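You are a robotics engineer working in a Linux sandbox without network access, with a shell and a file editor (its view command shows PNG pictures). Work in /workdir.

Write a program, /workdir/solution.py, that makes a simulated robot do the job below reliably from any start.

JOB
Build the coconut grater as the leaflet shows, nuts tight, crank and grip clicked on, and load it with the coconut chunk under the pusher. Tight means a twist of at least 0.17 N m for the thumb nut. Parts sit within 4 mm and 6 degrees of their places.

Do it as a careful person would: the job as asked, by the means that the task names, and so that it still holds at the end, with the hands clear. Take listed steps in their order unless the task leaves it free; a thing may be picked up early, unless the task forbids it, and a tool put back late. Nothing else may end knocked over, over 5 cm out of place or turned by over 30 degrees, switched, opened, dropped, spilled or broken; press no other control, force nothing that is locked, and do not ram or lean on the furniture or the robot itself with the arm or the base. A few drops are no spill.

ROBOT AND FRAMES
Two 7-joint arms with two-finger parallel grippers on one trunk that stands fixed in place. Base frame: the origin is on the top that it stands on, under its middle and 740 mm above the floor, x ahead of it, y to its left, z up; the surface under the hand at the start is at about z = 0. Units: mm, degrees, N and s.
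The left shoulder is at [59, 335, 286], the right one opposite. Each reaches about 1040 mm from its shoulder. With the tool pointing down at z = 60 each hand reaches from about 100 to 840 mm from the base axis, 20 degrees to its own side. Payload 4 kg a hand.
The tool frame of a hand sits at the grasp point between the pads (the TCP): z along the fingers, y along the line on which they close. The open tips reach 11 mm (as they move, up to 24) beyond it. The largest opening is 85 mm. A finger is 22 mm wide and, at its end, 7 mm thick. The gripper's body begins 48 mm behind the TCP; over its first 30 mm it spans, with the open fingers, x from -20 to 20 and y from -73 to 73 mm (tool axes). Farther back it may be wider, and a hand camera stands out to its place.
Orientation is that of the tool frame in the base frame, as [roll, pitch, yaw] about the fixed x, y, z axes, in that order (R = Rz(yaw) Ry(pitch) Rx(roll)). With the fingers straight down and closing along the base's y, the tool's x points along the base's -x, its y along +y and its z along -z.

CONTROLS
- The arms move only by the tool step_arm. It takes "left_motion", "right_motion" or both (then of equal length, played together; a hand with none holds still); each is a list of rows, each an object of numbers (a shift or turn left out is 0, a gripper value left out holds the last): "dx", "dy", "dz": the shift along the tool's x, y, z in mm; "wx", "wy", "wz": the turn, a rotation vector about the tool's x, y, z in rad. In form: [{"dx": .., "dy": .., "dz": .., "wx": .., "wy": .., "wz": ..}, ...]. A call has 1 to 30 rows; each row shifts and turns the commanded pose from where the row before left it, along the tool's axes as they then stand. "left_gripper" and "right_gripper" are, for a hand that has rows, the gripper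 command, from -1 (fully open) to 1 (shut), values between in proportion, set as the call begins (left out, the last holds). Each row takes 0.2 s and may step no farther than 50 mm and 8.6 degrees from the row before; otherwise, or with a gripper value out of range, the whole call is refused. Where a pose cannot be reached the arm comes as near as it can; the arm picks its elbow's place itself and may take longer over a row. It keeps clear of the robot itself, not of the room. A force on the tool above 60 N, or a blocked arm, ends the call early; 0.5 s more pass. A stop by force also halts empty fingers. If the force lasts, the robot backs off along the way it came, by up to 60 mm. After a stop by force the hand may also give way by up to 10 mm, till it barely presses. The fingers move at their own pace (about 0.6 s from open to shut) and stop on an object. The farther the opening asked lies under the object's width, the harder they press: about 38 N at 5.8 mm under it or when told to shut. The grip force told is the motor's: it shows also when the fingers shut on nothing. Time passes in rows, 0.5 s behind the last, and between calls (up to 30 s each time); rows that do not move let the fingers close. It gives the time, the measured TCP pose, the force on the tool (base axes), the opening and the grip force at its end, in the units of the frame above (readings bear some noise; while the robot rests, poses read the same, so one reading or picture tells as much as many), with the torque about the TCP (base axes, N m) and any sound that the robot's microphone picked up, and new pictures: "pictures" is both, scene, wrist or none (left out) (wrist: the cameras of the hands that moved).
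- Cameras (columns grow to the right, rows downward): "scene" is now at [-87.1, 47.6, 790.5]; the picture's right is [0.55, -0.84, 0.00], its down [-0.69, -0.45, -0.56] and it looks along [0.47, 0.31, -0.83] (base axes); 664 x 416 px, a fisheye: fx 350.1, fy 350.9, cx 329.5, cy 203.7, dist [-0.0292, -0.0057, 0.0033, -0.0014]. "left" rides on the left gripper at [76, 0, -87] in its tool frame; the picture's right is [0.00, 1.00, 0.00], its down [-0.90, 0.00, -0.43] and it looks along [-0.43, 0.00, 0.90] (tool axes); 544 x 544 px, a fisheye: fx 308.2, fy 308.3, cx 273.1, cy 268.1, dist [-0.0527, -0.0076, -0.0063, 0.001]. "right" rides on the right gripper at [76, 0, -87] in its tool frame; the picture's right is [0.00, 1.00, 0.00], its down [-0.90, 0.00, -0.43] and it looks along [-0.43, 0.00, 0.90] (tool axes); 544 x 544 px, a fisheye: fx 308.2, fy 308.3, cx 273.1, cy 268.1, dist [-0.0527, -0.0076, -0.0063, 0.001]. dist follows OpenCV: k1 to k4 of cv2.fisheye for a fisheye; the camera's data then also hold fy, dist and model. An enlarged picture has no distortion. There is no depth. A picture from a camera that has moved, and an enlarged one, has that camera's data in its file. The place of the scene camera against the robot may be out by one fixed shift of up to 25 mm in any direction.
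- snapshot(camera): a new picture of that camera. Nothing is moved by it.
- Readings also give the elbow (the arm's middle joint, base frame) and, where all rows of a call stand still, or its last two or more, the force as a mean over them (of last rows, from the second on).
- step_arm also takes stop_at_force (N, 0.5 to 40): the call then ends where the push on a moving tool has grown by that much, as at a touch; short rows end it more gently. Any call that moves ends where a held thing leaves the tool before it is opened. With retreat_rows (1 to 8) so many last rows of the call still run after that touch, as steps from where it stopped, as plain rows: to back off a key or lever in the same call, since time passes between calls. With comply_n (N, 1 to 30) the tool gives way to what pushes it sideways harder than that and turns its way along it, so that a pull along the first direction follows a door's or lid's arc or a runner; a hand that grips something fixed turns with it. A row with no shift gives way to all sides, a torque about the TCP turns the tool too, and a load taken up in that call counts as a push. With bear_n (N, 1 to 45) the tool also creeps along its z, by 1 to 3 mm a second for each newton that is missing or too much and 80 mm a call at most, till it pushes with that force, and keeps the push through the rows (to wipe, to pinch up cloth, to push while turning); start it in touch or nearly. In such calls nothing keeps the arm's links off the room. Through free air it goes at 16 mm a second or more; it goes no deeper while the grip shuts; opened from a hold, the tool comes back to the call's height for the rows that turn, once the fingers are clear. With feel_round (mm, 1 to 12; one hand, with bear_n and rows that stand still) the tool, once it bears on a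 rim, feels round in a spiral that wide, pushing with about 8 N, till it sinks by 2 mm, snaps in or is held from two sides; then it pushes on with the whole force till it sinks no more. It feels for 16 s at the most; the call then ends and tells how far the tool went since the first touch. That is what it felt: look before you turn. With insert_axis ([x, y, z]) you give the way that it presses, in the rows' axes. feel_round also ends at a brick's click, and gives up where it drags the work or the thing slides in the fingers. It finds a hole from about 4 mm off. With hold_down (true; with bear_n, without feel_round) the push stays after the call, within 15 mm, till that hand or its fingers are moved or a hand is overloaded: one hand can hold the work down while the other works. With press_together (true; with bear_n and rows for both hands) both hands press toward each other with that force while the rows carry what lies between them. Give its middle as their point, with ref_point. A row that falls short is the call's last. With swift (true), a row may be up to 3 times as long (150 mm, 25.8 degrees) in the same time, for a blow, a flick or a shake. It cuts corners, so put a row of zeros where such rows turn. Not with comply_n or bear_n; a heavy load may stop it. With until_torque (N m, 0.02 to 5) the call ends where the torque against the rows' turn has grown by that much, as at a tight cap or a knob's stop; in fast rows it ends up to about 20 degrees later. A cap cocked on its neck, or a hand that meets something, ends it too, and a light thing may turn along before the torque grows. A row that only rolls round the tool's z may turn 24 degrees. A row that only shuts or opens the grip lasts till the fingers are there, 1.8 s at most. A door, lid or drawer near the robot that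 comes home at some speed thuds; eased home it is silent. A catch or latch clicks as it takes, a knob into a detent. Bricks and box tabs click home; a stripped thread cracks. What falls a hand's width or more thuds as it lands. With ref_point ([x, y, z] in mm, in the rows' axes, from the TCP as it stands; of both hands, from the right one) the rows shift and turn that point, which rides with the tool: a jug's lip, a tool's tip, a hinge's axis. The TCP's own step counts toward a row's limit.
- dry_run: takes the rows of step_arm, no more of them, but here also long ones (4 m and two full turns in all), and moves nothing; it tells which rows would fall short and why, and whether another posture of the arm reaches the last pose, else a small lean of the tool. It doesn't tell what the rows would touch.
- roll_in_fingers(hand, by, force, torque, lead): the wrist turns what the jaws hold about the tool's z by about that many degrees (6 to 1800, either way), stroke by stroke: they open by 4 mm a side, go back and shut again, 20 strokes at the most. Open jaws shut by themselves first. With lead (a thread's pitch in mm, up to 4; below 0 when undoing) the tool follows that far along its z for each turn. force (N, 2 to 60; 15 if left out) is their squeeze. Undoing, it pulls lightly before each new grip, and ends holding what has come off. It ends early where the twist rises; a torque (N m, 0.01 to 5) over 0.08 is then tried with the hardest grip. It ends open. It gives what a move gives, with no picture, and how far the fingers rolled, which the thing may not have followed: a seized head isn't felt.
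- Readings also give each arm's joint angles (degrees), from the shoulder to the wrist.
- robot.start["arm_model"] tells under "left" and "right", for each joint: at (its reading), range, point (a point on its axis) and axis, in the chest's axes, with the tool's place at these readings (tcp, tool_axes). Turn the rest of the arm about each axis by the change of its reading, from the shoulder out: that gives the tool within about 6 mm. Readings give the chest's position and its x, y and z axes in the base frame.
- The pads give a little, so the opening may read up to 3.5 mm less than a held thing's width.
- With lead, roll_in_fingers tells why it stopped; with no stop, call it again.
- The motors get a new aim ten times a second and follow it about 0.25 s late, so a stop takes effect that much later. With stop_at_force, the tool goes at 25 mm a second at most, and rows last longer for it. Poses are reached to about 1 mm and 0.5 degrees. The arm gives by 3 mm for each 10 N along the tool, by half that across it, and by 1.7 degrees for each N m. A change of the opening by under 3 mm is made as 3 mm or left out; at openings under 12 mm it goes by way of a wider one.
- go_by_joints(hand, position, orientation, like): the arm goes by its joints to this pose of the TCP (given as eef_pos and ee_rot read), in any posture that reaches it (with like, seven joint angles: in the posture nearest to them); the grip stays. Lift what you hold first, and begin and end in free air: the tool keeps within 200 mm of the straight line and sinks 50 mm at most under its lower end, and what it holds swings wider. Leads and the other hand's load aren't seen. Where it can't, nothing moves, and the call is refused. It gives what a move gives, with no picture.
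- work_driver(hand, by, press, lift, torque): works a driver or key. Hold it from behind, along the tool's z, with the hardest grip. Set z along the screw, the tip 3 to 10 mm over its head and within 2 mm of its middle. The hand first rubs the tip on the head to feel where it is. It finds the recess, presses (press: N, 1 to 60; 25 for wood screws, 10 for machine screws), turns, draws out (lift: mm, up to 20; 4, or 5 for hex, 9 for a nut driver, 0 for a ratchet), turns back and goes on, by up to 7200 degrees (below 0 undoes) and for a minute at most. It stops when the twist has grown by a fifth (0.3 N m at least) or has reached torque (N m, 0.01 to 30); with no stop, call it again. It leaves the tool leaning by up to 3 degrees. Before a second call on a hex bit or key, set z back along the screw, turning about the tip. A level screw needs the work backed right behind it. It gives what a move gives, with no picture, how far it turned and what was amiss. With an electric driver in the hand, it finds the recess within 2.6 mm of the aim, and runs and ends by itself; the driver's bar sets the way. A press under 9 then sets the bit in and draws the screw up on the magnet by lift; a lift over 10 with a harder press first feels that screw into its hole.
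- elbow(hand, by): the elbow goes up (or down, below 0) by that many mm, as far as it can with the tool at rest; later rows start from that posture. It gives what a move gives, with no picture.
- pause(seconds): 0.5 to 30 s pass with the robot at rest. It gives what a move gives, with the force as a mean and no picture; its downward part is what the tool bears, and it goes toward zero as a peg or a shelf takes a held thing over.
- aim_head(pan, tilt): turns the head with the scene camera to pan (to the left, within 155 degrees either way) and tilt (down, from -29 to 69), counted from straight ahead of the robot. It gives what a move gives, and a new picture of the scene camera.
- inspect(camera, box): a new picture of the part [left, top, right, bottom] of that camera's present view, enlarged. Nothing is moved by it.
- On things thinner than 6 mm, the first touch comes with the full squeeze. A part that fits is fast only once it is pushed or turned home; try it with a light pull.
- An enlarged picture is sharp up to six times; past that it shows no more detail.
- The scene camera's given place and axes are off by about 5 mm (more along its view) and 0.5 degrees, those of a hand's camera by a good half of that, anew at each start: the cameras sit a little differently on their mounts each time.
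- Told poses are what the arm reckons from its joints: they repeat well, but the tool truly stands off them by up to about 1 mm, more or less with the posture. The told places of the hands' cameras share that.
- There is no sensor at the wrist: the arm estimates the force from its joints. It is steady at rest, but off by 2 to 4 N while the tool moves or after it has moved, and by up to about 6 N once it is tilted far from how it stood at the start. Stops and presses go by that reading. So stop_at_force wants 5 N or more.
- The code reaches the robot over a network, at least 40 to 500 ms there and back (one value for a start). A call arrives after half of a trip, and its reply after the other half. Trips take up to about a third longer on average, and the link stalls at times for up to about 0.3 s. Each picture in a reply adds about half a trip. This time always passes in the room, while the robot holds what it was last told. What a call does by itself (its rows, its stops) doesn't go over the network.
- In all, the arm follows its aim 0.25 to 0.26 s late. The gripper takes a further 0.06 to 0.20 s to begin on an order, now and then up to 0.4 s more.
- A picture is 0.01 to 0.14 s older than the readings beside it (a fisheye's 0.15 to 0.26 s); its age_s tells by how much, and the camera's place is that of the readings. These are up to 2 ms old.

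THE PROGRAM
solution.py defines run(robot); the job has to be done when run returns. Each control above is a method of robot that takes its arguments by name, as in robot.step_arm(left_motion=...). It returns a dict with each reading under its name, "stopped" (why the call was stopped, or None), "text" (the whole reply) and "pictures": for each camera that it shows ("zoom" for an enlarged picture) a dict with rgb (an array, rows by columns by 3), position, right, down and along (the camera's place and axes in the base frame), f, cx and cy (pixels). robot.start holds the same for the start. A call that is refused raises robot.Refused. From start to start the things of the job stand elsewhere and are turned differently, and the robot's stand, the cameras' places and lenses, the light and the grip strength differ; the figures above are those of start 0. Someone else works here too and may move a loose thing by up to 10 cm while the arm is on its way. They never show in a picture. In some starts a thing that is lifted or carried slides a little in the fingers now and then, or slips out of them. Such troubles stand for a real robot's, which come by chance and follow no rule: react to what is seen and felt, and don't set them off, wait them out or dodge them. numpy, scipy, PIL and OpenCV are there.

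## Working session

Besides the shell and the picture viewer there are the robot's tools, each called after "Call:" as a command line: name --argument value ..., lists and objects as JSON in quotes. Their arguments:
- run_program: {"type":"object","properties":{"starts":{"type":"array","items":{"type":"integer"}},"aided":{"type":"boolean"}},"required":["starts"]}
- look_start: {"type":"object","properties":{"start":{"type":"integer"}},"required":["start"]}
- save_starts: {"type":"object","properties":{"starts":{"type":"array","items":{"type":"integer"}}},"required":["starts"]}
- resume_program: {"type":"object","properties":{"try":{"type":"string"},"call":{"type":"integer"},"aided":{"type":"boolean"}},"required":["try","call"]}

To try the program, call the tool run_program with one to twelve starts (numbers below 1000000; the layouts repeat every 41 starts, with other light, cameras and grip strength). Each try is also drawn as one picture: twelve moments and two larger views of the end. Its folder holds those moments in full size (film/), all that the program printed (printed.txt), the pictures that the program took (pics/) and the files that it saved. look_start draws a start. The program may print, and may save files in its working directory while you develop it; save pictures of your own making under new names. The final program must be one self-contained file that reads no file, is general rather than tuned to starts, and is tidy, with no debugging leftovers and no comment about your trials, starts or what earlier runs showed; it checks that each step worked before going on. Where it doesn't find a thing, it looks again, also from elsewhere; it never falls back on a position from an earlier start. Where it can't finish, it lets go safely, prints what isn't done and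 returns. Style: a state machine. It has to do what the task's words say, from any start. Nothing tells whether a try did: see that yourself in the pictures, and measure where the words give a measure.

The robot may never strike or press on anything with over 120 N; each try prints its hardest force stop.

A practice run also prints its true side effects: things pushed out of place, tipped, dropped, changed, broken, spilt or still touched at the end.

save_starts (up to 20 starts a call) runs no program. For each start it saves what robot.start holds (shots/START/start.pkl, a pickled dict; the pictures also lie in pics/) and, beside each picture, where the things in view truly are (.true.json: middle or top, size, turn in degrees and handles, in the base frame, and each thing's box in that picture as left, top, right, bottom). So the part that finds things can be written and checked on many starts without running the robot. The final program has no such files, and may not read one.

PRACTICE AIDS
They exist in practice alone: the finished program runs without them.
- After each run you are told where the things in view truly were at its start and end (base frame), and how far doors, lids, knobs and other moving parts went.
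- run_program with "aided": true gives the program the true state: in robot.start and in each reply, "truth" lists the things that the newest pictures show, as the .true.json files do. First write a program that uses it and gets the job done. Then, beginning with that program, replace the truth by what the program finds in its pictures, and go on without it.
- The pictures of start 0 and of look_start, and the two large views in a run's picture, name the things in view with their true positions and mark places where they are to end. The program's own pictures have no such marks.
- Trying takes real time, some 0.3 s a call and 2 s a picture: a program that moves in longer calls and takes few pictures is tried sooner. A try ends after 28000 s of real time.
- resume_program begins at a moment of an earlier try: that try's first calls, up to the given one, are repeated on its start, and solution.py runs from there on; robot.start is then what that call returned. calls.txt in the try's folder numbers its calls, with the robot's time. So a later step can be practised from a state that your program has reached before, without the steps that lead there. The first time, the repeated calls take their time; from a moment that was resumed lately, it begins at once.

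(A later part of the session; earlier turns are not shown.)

Call:
run_program --starts '[2,9,16,18,19,0,20,21,23,24,25,26]' --aided true

```text
start 2: the program ran to its end; ended at 1405 s after 706 calls; force stops 0; side effects: none; picture: runs/049_start2/film.png
truly, at the start (base frame, mm): green grater base middle [335.0, 115.0, 23.0], turned -92.0 degrees; white catch bowl middle [425.0, 329.0, 21.0], turned 30.0 degrees; square post middle [245.0, -22.0, 51.0], turned -34.0 degrees; lock pin middle [158.0, 7.0, 9.0], turned 147.0 degrees; drum cradle middle [105.0, 190.0, 35.0], turned 75.0 degrees; grater drum middle [460.0, -39.0, 46.0], turned -50.0 degrees; feed hood middle [235.0, 392.0, 39.0], turned 115.0 degrees; coconut chunk middle [489.0, 81.0, 12.0], turned -65.0 degrees; wooden pusher middle [375.0, -30.0, 35.0], turned 86.0 degrees; thumb nut middle [213.0, 115.0, 12.0], turned -19.0 degrees; thumb nut middle [224.0, 185.0, 12.0], turned 85.0 degrees; grater crank middle [375.0, -136.0, 11.0], turned -114.0 degrees; crank grip middle [463.0, 175.0, 11.0], turned -132.0 degrees; coconut grater leaflet middle [634.0, 130.0, 133.0], turned -90.0 degrees; rusty cone middle [400.0, -270.0, 26.0], turned -90.0 degrees; brass top nut middle [330.0, -270.0, 11.0], turned -90.0 degrees
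truly, at the end (base frame, mm): green grater base middle [335.0, 115.0, 23.0], turned -92.0 degrees; white catch bowl middle [337.0, 149.0, 37.0], turned 30.0 degrees; square post middle [335.0, 75.0, 67.0], turned -92.0 degrees; lock pin middle [325.0, 75.0, 32.0], turned -91.0 degrees; drum cradle middle [335.0, 76.0, 136.0], turned -92.0 degrees; grater drum middle [335.0, 64.0, 151.0], turned -1.0 degrees; feed hood middle [334.0, 75.0, 190.0], turned -92.0 degrees; coconut chunk middle [332.0, 74.0, 187.0], turned -91.0 degrees; wooden pusher middle [333.0, 75.0, 234.0], turned 88.0 degrees; thumb nut middle [279.0, 77.0, 171.0], turned -152.0 degrees; thumb nut middle [391.0, 74.0, 171.0], turned 98.0 degrees; grater crank middle [333.0, 15.0, 117.0], turned 164.0 degrees; crank grip middle [332.0, 0.0, 82.0], turned 179.0 degrees
[352] grasp: the thumb nut is not where it was
[596] insert: the crank grip stopped 18 mm short of its seat
[620] insert: the crank grip stopped 18 mm short of its seat
[705] The grater is built and loaded.

start 9: the program ran to its end; ended at 1440 s after 699 calls; force stops 0; side effects: none; picture: runs/049_start9/film.png
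truly, at the start (base frame, mm): green grater base middle [417.0, 136.0, 23.0], turned -11.0 degrees; white catch bowl middle [446.0, 320.0, 21.0], turned -109.0 degrees; square post middle [245.0, 276.0, 51.0], turned -48.0 degrees; lock pin middle [217.0, -51.0, 9.0], turned -180.0 degrees; drum cradle middle [135.0, 206.0, 35.0], turned 3.0 degrees; grater drum middle [437.0, -180.0, 46.0], turned -152.0 degrees; feed hood middle [260.0, 378.0, 39.0], turned -131.0 degrees; coconut chunk middle [264.0, 23.0, 12.0], turned 111.0 degrees; wooden pusher middle [413.0, -105.0, 35.0], turned -9.0 degrees; thumb nut middle [334.0, -72.0, 12.0], turned 131.0 degrees; thumb nut middle [380.0, 15.0, 12.0], turned 21.0 degrees; grater crank middle [260.0, 173.0, 11.0], turned -103.0 degrees; crank grip middle [283.0, -122.0, 11.0], turned -166.0 degrees; coconut grater leaflet middle [634.0, 130.0, 133.0], turned -90.0 degrees; rusty cone middle [400.0, -270.0, 26.0], turned -90.0 degrees; brass top nut middle [330.0, -270.0, 11.0], turned -90.0 degrees
truly, at the end (base frame, mm): green grater base middle [389.0, 151.0, 23.0], turned -31.0 degrees; white catch bowl middle [361.0, 166.0, 37.0], turned -51.0 degrees; square post middle [424.0, 131.0, 67.0], turned -31.0 degrees; lock pin middle [419.0, 123.0, 32.0], turned -31.0 degrees; drum cradle middle [423.0, 131.0, 136.0], turned -31.0 degrees; grater drum middle [434.0, 125.0, 151.0], turned -120.0 degrees; feed hood middle [424.0, 130.0, 190.0], turned -31.0 degrees; coconut chunk middle [424.0, 135.0, 187.0], turned 153.0 degrees; wooden pusher middle [425.0, 132.0, 234.0], turned 59.0 degrees; thumb nut middle [452.0, 179.0, 171.0], turned -158.0 degrees; thumb nut middle [395.0, 83.0, 171.0], turned -84.0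 degrees; grater crank middle [476.0, 101.0, 118.0], turned 63.0 degrees; crank grip middle [490.0, 93.0, 83.0], turned -120.0 degrees
[112] grasp: the catch bowl is not where it was
[612] align: 'float' object is not iterable
]
               ~~~~~~~~~~~~~~~~~^^^^^^^^^
  File "solution.py", line 2306, in sight_seated
    if part.swings and not self.sight_swing(view, part):
                           ~~~~~~~~~~~~~~~~^^^^^^^^^^^^
  File "solution.py", line 2874, in sight_swing
    DEV['quiet']=True; DEV['scores']=[]; r=_swing(self,view,crank); DEV['quiet']=False; DEV['pics']+=1
                                           ~~~~~~^^^^^^^^^^^^^^^^^
  File "solution.py", line 2316, in sight_swing
    clear = score > max(0.45, *(other + 0.1 for T, other in tried if gap(T, found)[1] > 18))
                    ~~~^^^^^^^^^^^^^^^^^^^^^^^^^^^^^^^^^^^^^^^^^^^^^^^^^^^^^^^^^^^^^^^^^^^^^
TypeError: 'float' object is not iterable

[698] The grater is built and loaded.

start 16: the program ran to its end; ended at 1616 s after 793 calls; force stops 0; side effects: none; picture: runs/049_start16/film.png
truly, at the start (base frame, mm): green grater base middle [410.0, 235.0, 23.0], turned -90.0 degrees; white catch bowl middle [430.0, 493.0, 21.0], turned -9.0 degrees; square post middle [522.0, 207.0, 51.0], turned 174.0 degrees; lock pin middle [297.0, 33.0, 9.0], turned 4.0 degrees; drum cradle middle [253.0, 389.0, 35.0], turned 74.0 degrees; grater drum middle [442.0, 64.0, 46.0], turned 173.0 degrees; feed hood middle [212.0, 487.0, 39.0], turned 93.0 degrees; coconut chunk middle [291.0, 303.0, 12.0], turned 100.0 degrees; wooden pusher middle [252.0, 195.0, 35.0], turned 46.0 degrees; thumb nut middle [224.0, 57.0, 12.0], turned 128.0 degrees; thumb nut middle [244.0, 106.0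, 12.0], turned 115.0 degrees; grater crank middle [463.0, -20.0, 11.0], turned 12.0 degrees; crank grip middle [235.0, 291.0, 11.0], turned 174.0 degrees; brass top nut middle [380.0, -120.0, 11.0], turned -90.0 degrees; rusty cone middle [450.0, -120.0, 26.0], turned -90.0 degrees; scrap tin middle [260.0, -155.0, 11.0], turned -90.0 degrees
truly, at the end (base frame, mm): green grater base middle [410.0, 235.0, 23.0], turned -90.0 degrees; white catch bowl middle [411.0, 267.0, 37.0], turned 21.0 degrees; square post middle [411.0, 195.0, 67.0], turned -89.0 degrees; lock pin middle [402.0, 195.0, 32.0], turned -90.0 degrees; drum cradle middle [411.0, 195.0, 136.0], turned -89.0 degrees; grater drum middle [411.0, 182.0, 151.0], turned -179.0 degrees; feed hood middle [411.0, 195.0, 190.0], turned -89.0 degrees; coconut chunk middle [291.0, 303.0, 12.0], turned 100.0 degrees; wooden pusher middle [252.0, 195.0, 35.0], turned 46.0 degrees; thumb nut middle [467.0, 196.0, 171.0], turned -136.0 degrees; thumb nut middle [355.0, 194.0, 171.0], turned 162.0 degrees; grater crank middle [411.0, 134.0, 117.0], turned 177.0 degrees; crank grip middle [391.0, 128.0, 20.0], turned 153.0 degrees
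[557] insert: the right arm did not get through
[657] study: what was taken for the crank grip is something else
[791] Not done: crank grip, coconut chunk, pusher

start 18: the program ran to its end; ended at 1316 s after 652 calls; force stops 0; side effects: none; picture: runs/049_start18/film.png
truly, at the start (base frame, mm): green grater base middle [377.0, 198.0, 23.0], turned -89.0 degrees; white catch bowl middle [442.0, 500.0, 21.0], turned 55.0 degrees; square post middle [502.0, 209.0, 51.0], turned 35.0 degrees; lock pin middle [250.0, 157.0, 9.0], turned -111.0 degrees; drum cradle middle [295.0, 354.0, 35.0], turned -87.0 degrees; grater drum middle [504.0, 74.0, 46.0], turned 100.0 degrees; feed hood middle [126.0, 200.0, 39.0], turned -4.0 degrees; coconut chunk middle [271.0, 423.0, 12.0], turned -12.0 degrees; wooden pusher middle [200.0, -49.0, 35.0], turned -148.0 degrees; thumb nut middle [301.0, -55.0, 12.0], turned -128.0 degrees; thumb nut middle [347.0, 19.0, 12.0], turned 12.0 degrees; grater crank middle [407.0, -34.0, 11.0], turned -109.0 degrees; crank grip middle [257.0, 85.0, 11.0], turned -93.0 degrees; brass top nut middle [380.0, -170.0, 11.0], turned -90.0 degrees; rusty cone middle [450.0, -170.0, 26.0], turned -90.0 degrees; scrap tin middle [260.0, -205.0, 11.0], turned -90.0 degrees
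truly, at the end (base frame, mm): green grater base middle [377.0, 198.0, 23.0], turned -89.0 degrees; white catch bowl middle [377.0, 230.0, 37.0], turned 146.0 degrees; square post middle [378.0, 157.0, 67.0], turned 91.0 degrees; lock pin middle [369.0, 157.0, 32.0], turned -88.0 degrees; drum cradle middle [378.0, 158.0, 136.0], turned -89.0 degrees; grater drum middle [378.0, 147.0, 151.0], turned -178.0 degrees; feed hood middle [377.0, 157.0, 190.0], turned -89.0 degrees; coconut chunk middle [271.0, 423.0, 12.0], turned -12.0 degrees; wooden pusher middle [188.0, -17.0, 35.0], turned -180.0 degrees; thumb nut middle [434.0, 158.0, 171.0], turned -63.0 degrees; thumb nut middle [322.0, 157.0, 171.0], turned -33.0 degrees; grater crank middle [377.0, 99.0, 117.0], turned 157.0 degrees; crank grip middle [353.0, -156.0, 11.0], turned -4.0 degrees
[241] lift: the right arm did not get through
[619] carry: the right arm was stopped on its way
[651] Not done: crank grip, coconut chunk, pusher

start 19: the program ran to its end; ended at 1669 s after 725 calls; force stops 0; side effects: none; picture: runs/049_start19/film.png
truly, at the start (base frame, mm): green grater base middle [245.0, 39.0, 23.0], turned 97.0 degrees; white catch bowl middle [443.0, 308.0, 21.0], turned -83.0 degrees; square post middle [387.0, 118.0, 51.0], turned -104.0 degrees; lock pin middle [279.0, -118.0, 9.0], turned -80.0 degrees; drum cradle middle [333.0, 201.0, 35.0], turned -88.0 degrees; grater drum middle [465.0, -37.0, 46.0], turned 92.0 degrees; feed hood middle [194.0, 344.0, 39.0], turned 108.0 degrees; coconut chunk middle [234.0, 236.0, 12.0], turned -156.0 degrees; wooden pusher middle [106.0, 19.0, 35.0], turned -22.0 degrees; thumb nut middle [90.0, 131.0, 12.0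], turned 93.0 degrees; thumb nut middle [493.0, 109.0, 12.0], turned -72.0 degrees; grater crank middle [366.0, -195.0, 11.0], turned -38.0 degrees; crank grip middle [133.0, -168.0, 11.0], turned 116.0 degrees; coconut grater leaflet middle [634.0, 130.0, 133.0], turned -90.0 degrees; rusty cone middle [400.0, -270.0, 26.0], turned -90.0 degrees; brass top nut middle [330.0, -270.0, 11.0], turned -90.0 degrees
truly, at the end (base frame, mm): green grater base middle [245.0, 39.0, 23.0], turned 97.0 degrees; white catch bowl middle [249.0, 7.0, 37.0], turned 77.0 degrees; square post middle [241.0, 79.0, 67.0], turned -83.0 degrees; lock pin middle [249.0, 81.0, 32.0], turned 97.0 degrees; drum cradle middle [240.0, 79.0, 136.0], turned 97.0 degrees; grater drum middle [239.0, 90.0, 151.0], turned -172.0 degrees; feed hood middle [241.0, 80.0, 190.0], turned 97.0 degrees; coconut chunk middle [246.0, 76.0, 188.0], turned -175.0 degrees; wooden pusher middle [241.0, 80.0, 234.0], turned 7.0 degrees; thumb nut middle [296.0, 85.0, 171.0], turned -6.0 degrees; thumb nut middle [185.0, 72.0, 171.0], turned 45.0 degrees; grater crank middle [232.0, 138.0, 118.0], turned -172.0 degrees; crank grip middle [228.0, 153.0, 83.0], turned 7.0 degrees
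[158] insert: the lock pin stopped 47 mm short of its seat
[270] insert: the feed hood stopped 7 mm short of its seat
[587] insert: the crank stopped 14 mm short of its seat
[724] The grater is built and loaded.

start 0: the program ran to its end; ended at 1322 s after 667 calls; force stops 0; side effects: none; picture: runs/049_start0/film.png
truly, at the start (base frame, mm): green grater base middle [435.0, 199.0, 23.0], turned -91.0 degrees; white catch bowl middle [437.0, 444.0, 21.0], turned -155.0 degrees; square post middle [529.0, 353.0, 51.0], turned 112.0 degrees; lock pin middle [160.0, 156.0, 9.0], turned 180.0 degrees; drum cradle middle [295.0, 297.0, 35.0], turned 20.0 degrees; grater drum middle [388.0, -48.0, 46.0], turned 17.0 degrees; feed hood middle [261.0, 448.0, 39.0], turned 123.0 degrees; coconut chunk middle [531.0, 202.0, 12.0], turned -72.0 degrees; wooden pusher middle [465.0, 2.0, 35.0], turned 171.0 degrees; thumb nut middle [304.0, -87.0, 12.0], turned -47.0 degrees; thumb nut middle [367.0, 57.0, 12.0], turned -145.0 degrees; grater crank middle [289.0, 26.0, 11.0], turned 54.0 degrees; crank grip middle [188.0, -9.0, 11.0], turned 24.0 degrees; brass top nut middle [380.0, -170.0, 11.0], turned -90.0 degrees; rusty cone middle [450.0, -170.0, 26.0], turned -90.0 degrees; scrap tin middle [260.0, -205.0, 11.0], turned -90.0 degrees
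truly, at the end (base frame, mm): green grater base middle [435.0, 200.0, 23.0], turned -91.0 degrees; white catch bowl middle [436.0, 232.0, 37.0], turned -121.0 degrees; square post middle [435.0, 160.0, 67.0], turned 89.0 degrees; lock pin middle [425.0, 160.0, 32.0], turned -92.0 degrees; drum cradle middle [435.0, 160.0, 136.0], turned -91.0 degrees; grater drum middle [435.0, 148.0, 151.0], turned -1.0 degrees; feed hood middle [435.0, 159.0, 190.0], turned -91.0 degrees; coconut chunk middle [437.0, 162.0, 187.0], turned -95.0 degrees; wooden pusher middle [436.0, 160.0, 234.0], turned 179.0 degrees; thumb nut middle [379.0, 161.0, 171.0], turned -155.0 degrees; thumb nut middle [491.0, 159.0, 171.0], turned -50.0 degrees; grater crank middle [435.0, 100.0, 117.0], turned 10.0 degrees; crank grip middle [436.0, 85.0, 82.0], turned -3.0 degrees
[89] grasp: the catch bowl is not where it was
[190] insert: the drum cradle stopped 14 mm short of its seat
[202] insert: the drum cradle stopped 15 mm short of its seat
[214] insert: the drum cradle stopped 15 mm short of its seat
[666] The grater is built and loaded.

start 20: the program ran to its end; ended at 1629 s after 772 calls; force stops 0; side effects: none; picture: runs/049_start20/film.png
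truly, at the start (base frame, mm): green grater base middle [348.0, 69.0, 23.0], turned -97.0 degrees; white catch bowl middle [411.0, 345.0, 21.0], turned -146.0 degrees; square post middle [415.0, 238.0, 51.0], turned 72.0 degrees; lock pin middle [227.0, -62.0, 9.0], turned 148.0 degrees; drum cradle middle [174.0, 209.0, 35.0], turned -86.0 degrees; grater drum middle [318.0, -126.0, 46.0], turned -142.0 degrees; feed hood middle [211.0, 365.0, 39.0], turned -7.0 degrees; coconut chunk middle [98.0, 27.0, 12.0], turned 72.0 degrees; wooden pusher middle [148.0, -115.0, 35.0], turned 125.0 degrees; thumb nut middle [151.0, 123.0, 12.0], turned 72.0 degrees; thumb nut middle [139.0, -31.0, 12.0], turned -131.0 degrees; grater crank middle [470.0, 14.0, 11.0], turned -76.0 degrees; crank grip middle [227.0, 72.0, 11.0], turned 67.0 degrees; coconut grater leaflet middle [634.0, 130.0, 133.0], turned -90.0 degrees; rusty cone middle [400.0, -270.0, 26.0], turned -90.0 degrees; brass top nut middle [330.0, -270.0, 11.0], turned -90.0 degrees
truly, at the end (base frame, mm): green grater base middle [348.0, 69.0, 23.0], turned -97.0 degrees; white catch bowl middle [352.0, 101.0, 37.0], turned -95.0 degrees; square post middle [343.0, 29.0, 67.0], turned 83.0 degrees; lock pin middle [333.0, 30.0, 32.0], turned -96.0 degrees; drum cradle middle [344.0, 29.0, 136.0], turned -98.0 degrees; grater drum middle [341.0, 15.0, 151.0], turned -7.0 degrees; feed hood middle [343.0, 28.0, 190.0], turned -98.0 degrees; wooden pusher middle [342.0, 28.0, 234.0], turned 82.0 degrees; thumb nut middle [288.0, 36.0, 171.0], turned -13.0 degrees; thumb nut middle [399.0, 22.0, 171.0], turned -121.0 degrees; grater crank middle [335.0, -33.0, 118.0], turned 157.0 degrees; crank grip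 middle [332.0, -48.0, 82.0], turned -8.0 degrees
[167] lift: the right arm did not get through
[212] carry: the right arm was stopped on its way
[262] lift: the left arm did not get through
[736] grasp: the pusher is not where it was
[771] The grater is built and loaded.

start 21: the program ran to its end; ended at 1410 s after 705 calls; force stops 0; side effects: none; picture: runs/049_start21/film.png
truly, at the start (base frame, mm): green grater base middle [399.0, 103.0, 23.0], turned -98.0 degrees; white catch bowl middle [430.0, 305.0, 21.0], turned 60.0 degrees; square post middle [505.0, 83.0, 51.0], turned -86.0 degrees; lock pin middle [123.0, 51.0, 9.0], turned 96.0 degrees; drum cradle middle [286.0, 284.0, 35.0], turned -98.0 degrees; grater drum middle [148.0, 114.0, 46.0], turned -95.0 degrees; feed hood middle [125.0, 236.0, 39.0], turned -95.0 degrees; coconut chunk middle [153.0, 339.0, 12.0], turned -128.0 degrees; wooden pusher middle [255.0, -163.0, 35.0], turned -59.0 degrees; thumb nut middle [315.0, -157.0, 12.0], turned 12.0 degrees; thumb nut middle [313.0, -97.0, 12.0], turned -147.0 degrees; grater crank middle [273.0, 60.0, 11.0], turned 91.0 degrees; crank grip middle [383.0, -61.0, 11.0], turned 78.0 degrees; coconut grater leaflet middle [634.0, 130.0, 133.0], turned -90.0 degrees; rusty cone middle [400.0, -270.0, 26.0], turned -90.0 degrees; brass top nut middle [330.0, -270.0, 11.0], turned -90.0 degrees
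truly, at the end (base frame, mm): green grater base middle [399.0, 103.0, 23.0], turned -98.0 degrees; white catch bowl middle [404.0, 136.0, 37.0], turned 82.0 degrees; square post middle [393.0, 63.0, 67.0], turned -98.0 degrees; lock pin middle [384.0, 64.0, 32.0], turned -99.0 degrees; drum cradle middle [394.0, 64.0, 136.0], turned -98.0 degrees; grater drum middle [392.0, 53.0, 150.0], turned 171.0 degrees; feed hood middle [393.0, 63.0, 190.0], turned -99.0 degrees; coconut chunk middle [396.0, 64.0, 187.0], turned 163.0 degrees; wooden pusher middle [395.0, 63.0, 234.0], turned 171.0 degrees; thumb nut middle [339.0, 72.0, 171.0], turned -73.0 degrees; thumb nut middle [449.0, 55.0, 171.0], turned -113.0 degrees; grater crank middle [384.0, 5.0, 117.0], turned 165.0 degrees; crank grip middle [381.0, -10.0, 82.0], turned -9.0 degrees
[239] carry: the right arm was stopped on its way
[704] The grater is built and loaded.

start 23: the program ran to its end; ended at 1586 s after 731 calls; force stops 0; side effects: none; picture: runs/049_start23/film.png
truly, at the start (base frame, mm): green grater base middle [443.0, 234.0, 23.0], turned -87.0 degrees; white catch bowl middle [468.0, 433.0, 21.0], turned -86.0 degrees; square post middle [494.0, 559.0, 51.0], turned -24.0 degrees; lock pin middle [428.0, -34.0, 9.0], turned 171.0 degrees; drum cradle middle [328.0, 409.0, 35.0], turned 98.0 degrees; grater drum middle [505.0, -34.0, 46.0], turned -36.0 degrees; feed hood middle [221.0, 503.0, 39.0], turned 103.0 degrees; coconut chunk middle [326.0, 192.0, 12.0], turned 75.0 degrees; wooden pusher middle [270.0, 311.0, 35.0], turned -108.0 degrees; thumb nut middle [322.0, 139.0, 12.0], turned -120.0 degrees; thumb nut middle [278.0, 256.0, 12.0], turned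 -81.0 degrees; grater crank middle [268.0, -16.0, 11.0], turned -26.0 degrees; crank grip middle [345.0, 75.0, 11.0], turned -33.0 degrees; brass top nut middle [380.0, -120.0, 11.0], turned -90.0 degrees; rusty cone middle [450.0, -120.0, 26.0], turned -90.0 degrees; coconut grater leaflet middle [666.0, 308.0, 133.0], turned -94.0 degrees
truly, at the end (base frame, mm): green grater base middle [443.0, 234.0, 23.0], turned -87.0 degrees; white catch bowl middle [442.0, 267.0, 37.0], turned -53.0 degrees; square post middle [445.0, 195.0, 67.0], turned 93.0 degrees; lock pin middle [436.0, 194.0, 32.0], turned -87.0 degrees; drum cradle middle [444.0, 195.0, 136.0], turned -87.0 degrees; grater drum middle [445.0, 181.0, 150.0], turned -178.0 degrees; feed hood middle [444.0, 194.0, 190.0], turned -87.0 degrees; coconut chunk middle [446.0, 193.0, 187.0], turned -177.0 degrees; wooden pusher middle [445.0, 195.0, 234.0], turned -87.0 degrees; thumb nut middle [500.0, 198.0, 171.0], turned -143.0 degrees; thumb nut middle [388.0, 192.0, 171.0], turned -41.0 degrees; grater crank middle [448.0, 133.0, 117.0], turned 59.0 degrees; crank grip middle [449.0, 117.0, 82.0], turned 0.0 degrees
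[389] lift: the left arm did not get through
[405] lift: the left arm did not get through
[730] The grater is built and loaded.

start 24: the program ran to its end; ended at 1272 s after 629 calls; force stops 0; side effects: none; picture: runs/049_start24/film.png
truly, at the start (base frame, mm): green grater base middle [342.0, 197.0, 23.0], turned -88.0 degrees; white catch bowl middle [370.0, 473.0, 21.0], turned -151.0 degrees; square post middle [445.0, 284.0, 51.0], turned -35.0 degrees; lock pin middle [169.0, 362.0, 9.0], turned 7.0 degrees; drum cradle middle [316.0, 357.0, 35.0], turned -89.0 degrees; grater drum middle [308.0, 44.0, 46.0], turned -63.0 degrees; feed hood middle [177.0, 466.0, 39.0], turned 83.0 degrees; coconut chunk middle [433.0, 334.0, 12.0], turned -105.0 degrees; wooden pusher middle [105.0, -48.0, 35.0], turned -24.0 degrees; thumb nut middle [432.0, 9.0, 12.0], turned -102.0 degrees; thumb nut middle [227.0, 147.0, 12.0], turned -146.0 degrees; grater crank middle [390.0, -90.0, 11.0], turned 161.0 degrees; crank grip middle [226.0, 19.0, 11.0], turned -95.0 degrees; rusty cone middle [350.0, -170.0, 26.0], turned -90.0 degrees; coconut grater leaflet middle [584.0, 230.0, 133.0], turned -90.0 degrees; brass top nut middle [280.0, -170.0, 11.0], turned -90.0 degrees
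truly, at the end (base frame, mm): green grater base middle [342.0, 197.0, 23.0], turned -88.0 degrees; white catch bowl middle [341.0, 230.0, 37.0], turned -90.0 degrees; square post middle [344.0, 158.0, 67.0], turned -88.0 degrees; lock pin middle [335.0, 157.0, 32.0], turned -87.0 degrees; drum cradle middle [344.0, 158.0, 136.0], turned -88.0 degrees; grater drum middle [345.0, 145.0, 151.0], turned 2.0 degrees; feed hood middle [344.0, 158.0, 190.0], turned -88.0 degrees; coconut chunk middle [347.0, 163.0, 188.0], turned -178.0 degrees; wooden pusher middle [342.0, 157.0, 234.0], turned 2.0 degrees; thumb nut middle [400.0, 160.0, 171.0], turned -29.0 degrees; thumb nut middle [288.0, 156.0, 171.0], turned 115.0 degrees; grater crank middle [347.0, 97.0, 117.0], turned 133.0 degrees; crank grip middle [347.0, 81.0, 82.0], turned 1.0 degrees
[225] grasp: the feed hood is not where it was
[627] The grater is built and loaded.

start 25: the program ran to its end; ended at 726 s after 400 calls; force stops 0; side effects: none; picture: runs/049_start25/film.png
truly, at the start (base frame, mm): green grater base middle [461.0, 293.0, 23.0], turned 91.0 degrees; white catch bowl middle [449.0, 547.0, 21.0], turned 85.0 degrees; square post middle [409.0, 444.0, 51.0], turned 119.0 degrees; lock pin middle [273.0, 463.0, 9.0], turned -76.0 degrees; drum cradle middle [344.0, 331.0, 35.0], turned -180.0 degrees; grater drum middle [238.0, 255.0, 46.0], turned -29.0 degrees; feed hood middle [278.0, 563.0, 39.0], turned -109.0 degrees; coconut chunk middle [259.0, 330.0, 12.0], turned 10.0 degrees; wooden pusher middle [391.0, 121.0, 35.0], turned 37.0 degrees; thumb nut middle [185.0, 413.0, 12.0], turned -56.0 degrees; thumb nut middle [348.0, 448.0, 12.0], turned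 -138.0 degrees; grater crank middle [241.0, 126.0, 11.0], turned 59.0 degrees; crank grip middle [86.0, 130.0, 11.0], turned 2.0 degrees; brass top nut middle [380.0, -70.0, 11.0], turned -90.0 degrees; rusty cone middle [450.0, -70.0, 26.0], turned -90.0 degrees; pimento mill middle [400.0, -180.0, 81.0], turned -90.0 degrees
truly, at the end (base frame, mm): green grater base middle [461.0, 293.0, 23.0], turned 91.0 degrees; white catch bowl middle [463.0, 262.0, 37.0], turned 118.0 degrees; square post middle [461.0, 334.0, 67.0], turned 91.0 degrees; lock pin middle [459.0, 34.0, 9.0], turned 1.0 degrees; drum cradle middle [344.0, 331.0, 35.0], turned -180.0 degrees; grater drum middle [238.0, 255.0, 46.0], turned -29.0 degrees; feed hood middle [278.0, 563.0, 39.0], turned -109.0 degrees; coconut chunk middle [259.0, 330.0, 12.0], turned 10.0 degrees; wooden pusher middle [391.0, 121.0, 35.0], turned 37.0 degrees; thumb nut middle [185.0, 413.0, 12.0], turned -56.0 degrees; thumb nut middle [348.0, 448.0, 12.0], turned -138.0 degrees; grater crank middle [241.0, 126.0, 11.0], turned 59.0 degrees; crank grip middle [86.0, 130.0, 11.0], turned 2.0 degrees
[138] grasp: the lock pin is not where it was
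[222] insert: the lock pin stopped 48 mm short of its seat
[291] insert: the lock pin stopped 48 mm short of its seat
[322] insert: the lock pin stopped 48 mm short of its seat
[353] insert: the lock pin stopped 48 mm short of its seat
[384] insert: the lock pin stopped 48 mm short of its seat
[399] Not done: lock pin, drum cradle, grater drum, feed hood, thumb nut, thumb nut, crank, crank grip, coconut chunk, pusher

start 26: the program ran to its end; ended at 616 s after 240 calls; force stops 0; side effects: none; picture: runs/049_start26/film.png
truly, at the start (base frame, mm): green grater base middle [407.0, 88.0, 23.0], turned -85.0 degrees; white catch bowl middle [462.0, 366.0, 21.0], turned -92.0 degrees; square post middle [84.0, 229.0, 51.0], turned -47.0 degrees; lock pin middle [455.0, -83.0, 9.0], turned 178.0 degrees; drum cradle middle [358.0, 256.0, 35.0], turned -97.0 degrees; grater drum middle [87.0, 50.0, 46.0], turned 96.0 degrees; feed hood middle [328.0, 358.0, 39.0], turned 112.0 degrees; coconut chunk middle [204.0, 366.0, 12.0], turned -90.0 degrees; wooden pusher middle [248.0, 88.0, 35.0], turned 40.0 degrees; thumb nut middle [254.0, -150.0, 12.0], turned 154.0 degrees; thumb nut middle [336.0, -46.0, 12.0], turned 93.0 degrees; grater crank middle [218.0, -62.0, 11.0], turned 43.0 degrees; crank grip middle [195.0, -158.0, 11.0], turned 77.0 degrees; coconut grater leaflet middle [634.0, 130.0, 133.0], turned -90.0 degrees; rusty cone middle [400.0, -270.0, 26.0], turned -90.0 degrees; brass top nut middle [330.0, -270.0, 11.0], turned -90.0 degrees
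truly, at the end (base frame, mm): green grater base middle [407.0, 88.0, 23.0], turned -85.0 degrees; white catch bowl middle [404.0, 120.0, 37.0], turned -85.0 degrees; square post middle [411.0, 48.0, 67.0], turned -85.0 degrees; lock pin middle [402.0, 47.0, 32.0], turned -85.0 degrees; drum cradle middle [410.0, 49.0, 136.0], turned -85.0 degrees; grater drum middle [1.0, -263.0, 25.0], turned 63.0 degrees; feed hood middle [328.0, 358.0, 39.0], turned 112.0 degrees; coconut chunk middle [204.0, 366.0, 12.0], turned -90.0 degrees; wooden pusher middle [248.0, 88.0, 35.0], turned 40.0 degrees; thumb nut middle [254.0, -150.0, 12.0], turned 154.0 degrees; thumb nut middle [336.0, -46.0, 12.0], turned 93.0 degrees; grater crank middle [229.0, -63.0, 11.0], turned 47.0 degrees; crank grip middle [195.0, -158.0, 11.0], turned 77.0 degrees
[141] lift: the right arm did not get through
[208] carry: the right arm was stopped on its way
[232] approach: there is no way to the grater drum
[233] approach: there is no way to the grater drum
[234] approach: there is no way to the grater drum
[235] approach: there is no way to the grater drum
[236] approach: there is no way to the grater drum
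[237] approach: there is no way to the grater drum
[238] approach: there is no way to the grater drum
[239] approach: there is no way to the grater drum
[239] DEV LIMIT
[239] Not done: grater drum, feed hood, thumb nut, thumb nut, crank, crank grip, coconut chunk, pusher
```

```bash
cd /workdir; cat dev/lg.sh; grep -h audit runs/049_start*/log.txt | cut -c1-420; dev/lg.sh 49 25 128 225 210
```

```text
#!/bin/bash
# lg.sh run start from to
awk -v a=$3 -v b=$4 '{c=substr($1,2)+0; if(c>=a&&c<=b) print}' /workdir/runs/$(printf %03d $1)_start$2/log.txt | sed -e 's/np.float64//g' -e 's/  */ /g' -e "s/stopped in row \([0-9]*\) ([a-z]* hand): /stop\1 /" -e 's/the force on the tool changed by as much as was asked.*/force/' | cut -c1-${5:-170}
[667 1322s] audit bowl[1,0,0] y-30 t0 post[0,1,0] y-180 t0 pin[0,-1,0] y-1 t3 cradle[0,1,0] y0 t0 drum[0,1,1] y90 t90 hood[1,1,1] y0 t0 nut[0,1,1] y-64 t0 nut[0,1,1] y41 t0 crank[0,2,0] y101 t90 grip[-1,3,1] y88 t90 chunk[-2,3,0] y-4 t0 pusher[0,2,1] y-90 t0
[792 1616s] audit bowl[1,1,0] y111 t0 post[0,1,0] y1 t0 pin[0,0,0] y0 t3 cradle[0,1,0] y1 t0 drum[1,1,1] y-89 t90 hood[0,1,1] y1 t0 nut[1,1,1] y-108 t0 nut[1,-111,1] y-108 t0 crank[1,1,0] y-93 t90 grip ? chunk ? pusher ?
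[652 1315s] audit bowl[1,1,0] y-125 t0 post[1,0,0] y-180 t0 pin[1,-1,0] y1 t3 cradle[0,0,0] y0 t0 drum[-1,0,1] y-89 t91 hood[1,-1,1] y0 t0 nut[0,0,1] y56 t0 nut[1,0,1] y26 t0 crank[-1,-2,0] y-114 t91 grip ? chunk ? pusher ?
[725 1668s] audit bowl[1,0,0] y-20 t0 post[0,-1,1] y-180 t0 pin[1,-1,0] y0 t3 cradle[0,0,0] y0 t0 drum[-1,0,1] y91 t90 hood[1,-1,1] y0 t0 nut[-1,0,1] y-103 t0 nut[0,0,1] y-52 t0 crank[0,1,1] y91 t90 grip[-1,3,2] y-90 t90 chunk[-3,-6,1] y88 t0 pusher[1,-1,1] y-90 t0
[706 1405s] audit bowl[-1,1,0] y122 t0 post[0,1,1] y0 t0 pin[0,-1,0] y1 t3 cradle[-1,1,0] y0 t0 drum[-1,2,1] y91 t90 hood[0,0,1] y0 t0 nut[0,1,1] y-60 t0 nut[-1,1,1] y-170 t0 crank[0,1,0] y-104 t90 grip[-1,1,1] y-89 t90 chunk[1,-2,0] y1 t3 pusher[0,-1,1] y-180 t3
[772 1629s] audit bowl[1,0,0] y2 t0 post[0,0,1] y-180 t0 pin[1,-2,0] y1 t3 cradle[0,1,0] y-1 t0 drum[2,0,1] y90 t90 hood[1,0,1] y-1 t0 nut[0,0,1] y84 t0 nut[0,0,1] y-24 t0 crank[3,0,1] y-106 t90 grip[2,-2,1] y89 t90 chunk[3,-3,0] y-91 t1 pusher[1,-1,1] y179 t1
[705 1410s] audit bowl[0,0,0] y-180 t0 post[0,0,0] y0 t0 pin[1,-2,0] y-1 t3 cradle[-1,0,0] y0 t0 drum[-2,0,0] y-91 t90 hood[0,0,1] y-1 t0 nut[-1,1,1] y25 t0 nut[1,0,1] y-15 t0 crank[-1,-1,0] y-97 t90 grip[-2,-2,1] y89 t90 chunk[-1,2,0] y-99 t2 pusher[0,2,1] y-91 t2
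[731 1586s] audit bowl[0,1,0] y34 t0 post[-1,0,1] y-180 t0 pin[0,-1,0] y0 t3 cradle[-1,-1,0] y0 t0 drum[1,-1,0] y-91 t90 hood[0,-1,1] y0 t0 nut[-1,-1,1] y46 t0 nut[-1,-1,1] y-56 t0 crank[1,0,0] y146 t90 grip[1,0,1] y87 t90 chunk[1,1,0] y-90 t2 pusher[-1,0,1] y0 t2
[628 1272s] audit bowl[0,0,0] y-2 t0 post[-1,1,0] y0 t0 pin[0,-1,0] y1 t3 cradle[-1,1,0] y0 t0 drum[0,1,1] y90 t90 hood[-1,1,1] y0 t0 nut[-1,1,1] y-157 t0 nut[-1,1,1] y59 t0 crank[0,2,0] y-139 t90 grip[0,1,1] y89 t90 chunk[-6,4,1] y-90 t3 pusher[0,-1,1] y90 t3
[400 726s] audit bowl[2,-1,0] y27 t0 post[1,-1,0] y0 t0 pin ? cradle ? drum ? hood ? nut ? nut ? crank ? grip ? chunk ? pusher ?
[240 607s] audit bowl[1,0,0] y0 t0 post[0,0,1] y0 t0 pin[0,-1,0] y0 t3 cradle[-1,0,0] y0 t0 drum ? hood ? nut ? nut ? crank ? grip ? chunk ? pusher ?
[699 1440s] audit bowl[1,-2,0] y-20 t0 post[0,1,1] y0 t0 pin[0,-1,0] y0 t3 cradle[-1,0,0] y0 t0 drum[0,1,1] y-89 t90 hood[1,0,1] y0 t0 nut[0,1,1] y-53 t0 nut[0,0,1] y-127 t0 crank[0,2,1] y94 t90 grip[0,2,2] y-89 t90 chunk[-2,4,0] y-176 t3 pusher[1,2,1] y90 t3
[128 313s] lag [ 0. 0. -0.] -1.6 0.1 deg
[128 313s] RELEASE post 
[132 319s] VERIFY post 
[133 319s] locate post 0.86 d[0.7 0.3 1.2] r[ 0.2 -0. 0.2] err[ 0.8 -1.5 0.2] y91.0 t0 #72
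[133 319s] CHOOSE 
[133 319s] APPROACH lock pin 
[134 326s] GRASP lock pin left 25.8 [-0.37, -0.09, -0.92]
[136 327s] locate pin 0.85 d[ 1.7 1.4 -0. ] r[ 0. 0. -0.8] err[ 0.1 0.1 -0.1] y-76.0 t0 #73
[138 329s] locate pin 0.02 d[-0.1 -0. 0. ] r[ 0. 0. -0.] err[ 42. -39.9 -0.1] y-70.0 t0 #74
[138 329s] !! grasp: the lock pin is not where it was
[138 329s] RECOVER lock pin 
[140 333s] step left 12 {'t_force': 25} [292.8, 467.1, 124.1] F [-0.2, -0.2, 0.9] w 31.6 0.1 
[140 333s] CHOOSE 
[140 333s] SEARCH 
[144 337s] blob [220. 501.] 138 pin 1.08 err[-0. 2.3 -0.1] y-70.0 t0 #75
[145 337s] blob [343. 403.] 33 pin 0.45 err[ 111. -102.3 26.7] y-70.0 t0 #76
[145 337s] CHOOSE 
[145 337s] APPROACH lock pin 
[147 344s] GRASP lock pin left 27.7 [-0.36, -0.12, -0.93]
[149 345s] locate pin 0.85 d[ 1.7 -2. -0.1] r[-0. 0. 1.8] err[ 1.5 0.7 -0.1] y-70.0 t0 #77
[151 347s] locate pin 0.93 d[-0.2 -0.5 -0.2] r[ 0. 0. -1.1] err[ 1.5 -0.1 -0.3] y-70.0 t0 #78
[152 350s] step left 10 {'t_force': 10} [214.4, 496.6, 26.1] F [-1.2, 0.0, 0.0] w 31.6 0.0 
[153 351s] step left 3 {'gripper': 1.0} [214.5, 496.8, 26.6] F [-1.5, 0.2, 3.1] w 18.0 28.4 
[153 351s] LIFT lock pin 
[155 356s] CARRY lock pin 
[156 356s] locate pin 0.98 d[-0.9 -0.2 0. ] r[ 0.5 -0.9 0.1] err[ 0.6 0.5 -0.3] y-71.0 t0 #79
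[156 356s] locate pinPEG 1.00 d[-0. 0.1 0. ] r[ 0. -0. -0.1] err[ 0.6 0.5 -0.3] y-71.0 t0 #80
[158 363s] SET_DOWN lock pin left 25.0 [-0.27, -0.29, -0.92]
[159 363s] locate pin 0.98 d[-0. -0.4 0.2] r[-0.3 0.3 -0.2] err[ 0.4 -0.6 -0.5] y-45.0 t1 #81
[159 363s] locate pinPEG 1.00 d[-0. 0. 0.] r[ 0. -0. 0.1] err[ 0.3 -0.6 -0.5] y-45.0 t1 #82
[161 367s] step left 8 {'t_force': 7} [446.7, 23.4, 26.6] F [-1.5, 0.0, 5.5] w 18.0 29.0 
[166 373s] locate pin 0.93 d[ 1.7 0.2 -0.3] r[ 0. -0. -0.4] err[ 0.8 1.1 -0.5] y-45.0 t0 #83
[166 373s] CHOOSE 
[166 373s] APPROACH lock pin 
[167 377s] GRASP lock pin left 18.6 [-0.0, 0.0, -1.0]
[169 379s] locate pin 0.85 d[-0.2 -0.3 -0.1] r[ 0. 0. -0.2] err[ 0.6 0.7 -0.5] y-45.0 t0 #84
[171 381s] locate pin 0.88 d[ 0.2 -0.2 -0. ] r[0. 0. 0.] err[ 0.8 0.6 -0.6] y-45.0 t0 #85
[172 383s] step left 10 {'t_force': 10} [439.9, 14.9, 25.3] F [-0.9, -1.6, -0.2] w 32.0 0.1 
[173 385s] step left 3 {'gripper': 1.0} [440.0, 14.8, 25.5] F [-0.6, -1.7, 0.1] w 18.0 29.0 
[173 385s] LIFT lock pin 
[175 390s] CARRY lock pin 
[176 390s] locate pin 0.97 d[ 0.1 -0.4 0.2] r[ 1.8 -2.1 -0.6] err[0.3 0.2 0. ] y-46.0 t0 #86
[176 390s] locate pinPEG 0.93 d[0. 0. 0.5] r[ 1.4 -1.5 0.1] err[0.2 0.2 1. ] y-46.0 t0 #87
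[177 392s] SET_DOWN lock pin left 28.2 [-0.06, -0.06, -1.0]
[178 392s] locate pin 0.97 d[ 0.1 0. -0. ] r[-0.4 1. 0.1] err[0.4 0.6 0.7] y-45.0 t5 #88
[178 392s] locate pinPEG 1.00 d[ 0. -0. -0.1] r[-0.2 0.2 0.1] err[0.4 0.6 0.6] y-45.0 t5 #89
[180 397s] step left 8 {'t_force': 7} [437.9, 16.4, 26.3] F [-1.2, -0.5, 1.9] w 18.0 28.3 ['stop8 force
[185 403s] locate pin 0.89 d[-1.4 0.5 0. ] r[-0. 0. -0.6] err[ 0.7 0.4 -0.1] y-45.0 t0 #90
[185 403s] CHOOSE 
[185 403s] APPROACH lock pin 
[186 406s] GRASP lock pin left 18.4 [0.0, -0.0, -1.0]
[188 407s] locate pin 0.92 d[ 0.4 -0. -0.1] r[ 0. 0. -0.1] err[ 1.1 0.3 -0.2] y-45.0 t0 #91
[190 409s] locate pin 0.87 d[0.1 0.5 0.1] r[ 0. -0. 0.9] err[ 1. 1. -0.1] y-45.0 t0 #92
[191 412s] step left 9 {'t_force': 10} [437.0, 15.8, 24.7] F [-1.8, 0.2, 1.6] w 32.0 0.0 
[192 413s] step left 3 {'gripper': 1.0} [436.9, 15.7, 25.7] F [-0.8, -0.7, 1.0] w 18.0 28.5 
[192 413s] LIFT lock pin 
[194 418s] CARRY lock pin 
[195 418s] locate pin 0.92 d[-0.6 -0.4 0.1] r[ 1. -0.6 -0.4] err[ 1. 0.9 -0. ] y-45.0 t0 #93
[195 418s] locate pinPEG 1.00 d[-0.1 0.1 1.3] r[ 3.8 -3.7 0.2] err[0.8 0.9 2.7] y-45.0 t0 #94
[196 420s] SET_DOWN lock pin left 28.2 [-0.07, -0.08, -0.99]
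[197 420s] locate pin 0.97 d[ 0.2 -0.2 -0.9] r[-1.4 1.4 -0.1] err[0.3 1. 1.8] y-45.0 t6 #95
[197 420s] locate pinPEG 1.00 d[ 0. -0. -0.] r[-0.1 0.1 0.1] err[0.3 0.9 1.7] y-45.0 t6 #96
[199 426s] step left 8 {'t_force': 7} [438.7, 15.3, 26.9] F [-0.4, 1.0, 2.5] w 18.0 28.6 ['stop8 force
[204 432s] locate pin 0.88 d[-1.5 -1.3 0.1] r[ 0. 0. -0.7] err[ 0.6 0.6 -0.1] y-45.0 t0 #97
[204 432s] CHOOSE 
[204 432s] APPROACH lock pin 
[205 434s] GRASP lock pin left 18.4 [0.0, -0.0, -1.0]
[207 436s] locate pin 0.89 d[ 0.3 0.1 -0.1] r[ 0. 0. -0.1] err[ 1. 0.6 -0.2] y-45.0 t0 #98
[209 438s] locate pin 0.88 d[ 0. 0. -0.1] r[-0. 0. 0.] err[ 1. 0.7 -0.3] y-45.0 t0 #99
[210 440s] step left 10 {'t_force': 10} [436.4, 14.6, 25.4] F [-0.6, 0.8, 0.0] w 32.0 0.1 
[211 442s] step left 3 {'gripper': 1.0} [436.3, 14.6, 25.3] F [-0.7, 0.7, -0.1] w 18.0 28.6 
[211 442s] LIFT lock pin 
[213 446s] CARRY lock pin 
[214 446s] locate pin 0.94 d[-0.7 0.3 -0.4] r[ 0.6 -0.8 -0.1] err[-0.1 -0.2 -0.8] y-46.0 t0 #100
[214 446s] locate pinPEG 1.00 d[ 0. -0. 0.4] r[ 1.2 -1.2 0.1] err[-0.1 -0.3 0.1] y-46.0 t0 #101
[216 453s] ALIGN lock pin left 15.7 [0.05, 0.0, -1.0]
[217 453s] locate pin 0.93 d[ 0. -1. 0.3] r[-0.1 -0.1 -0.5] err[-0.1 -1. 0.3] y91.0 t3 #102
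[217 453s] locate pinPEG 0.99 d[-0. -0.1 0.4] r[-0. 1.7 0.1] err[-0.1 -1.2 1.2] y91.0 t3 #103
[218 453s] locate base 0.96 d[-1.6 -0.3 0.3] r[ 0. 0. -0.] err[-0.7 -1. -0.1] y91.0 t0 #104
[219 453s] locate base 0.96 d[ 0.1 -0. 0.1] r[-0. 0.1 -0.1] err[-0.6 -1. -0. ] y91.0 t0 #105
[219 453s] INSERT lock pin 
[220 455s] lag [ 0. -0.7 0.2] -0.1 0.2 deg
[221 455s] locate base 0.90 d[0.6 1.1 0.1] r[ 0. -0. -0.4] err[-0. 0.2 0.1] y91.0 t0 #106
[222 457s] lag [-0. 0.2 0.5] -52.4 0.5 deg
[222 457s] step left 23 {'t_force': 8} [544.9, 335.3, 49.3] F [0.8, -0.4, -0.2] w 18.0 28.6 ['stop7 force
[222 457s] !! insert: the lock pin stopped 48 mm short of its seat
[222 457s] RECOVER lock pin 
[223 458s] step left 2 {'t_force': 25} [552.7, 333.6, 47.8] F [-1.0, 0.3, 0.1] w 18.0 29.1 
[224 462s] step left 14 {'t_force': 25} [568.6, 333.9, 114.5] F [-0.2, -1.2, 0.1] w 18.0 28.8 
[224 462s] CARRY lock pin 
[225 462s] locate pin 0.91 d[-0.3 0.4 -0.4] r[-0.2 -1.1 -0.2] err[-0.8 -1.2 1. ] y91.0 t4 #107
[225 462s] locate pinPEG 0.98 d[-0. -0.1 0.4] r[-0.1 1.6 0.1] err[-0.8 -1.3 1.8] y91.0 t4 #108
```

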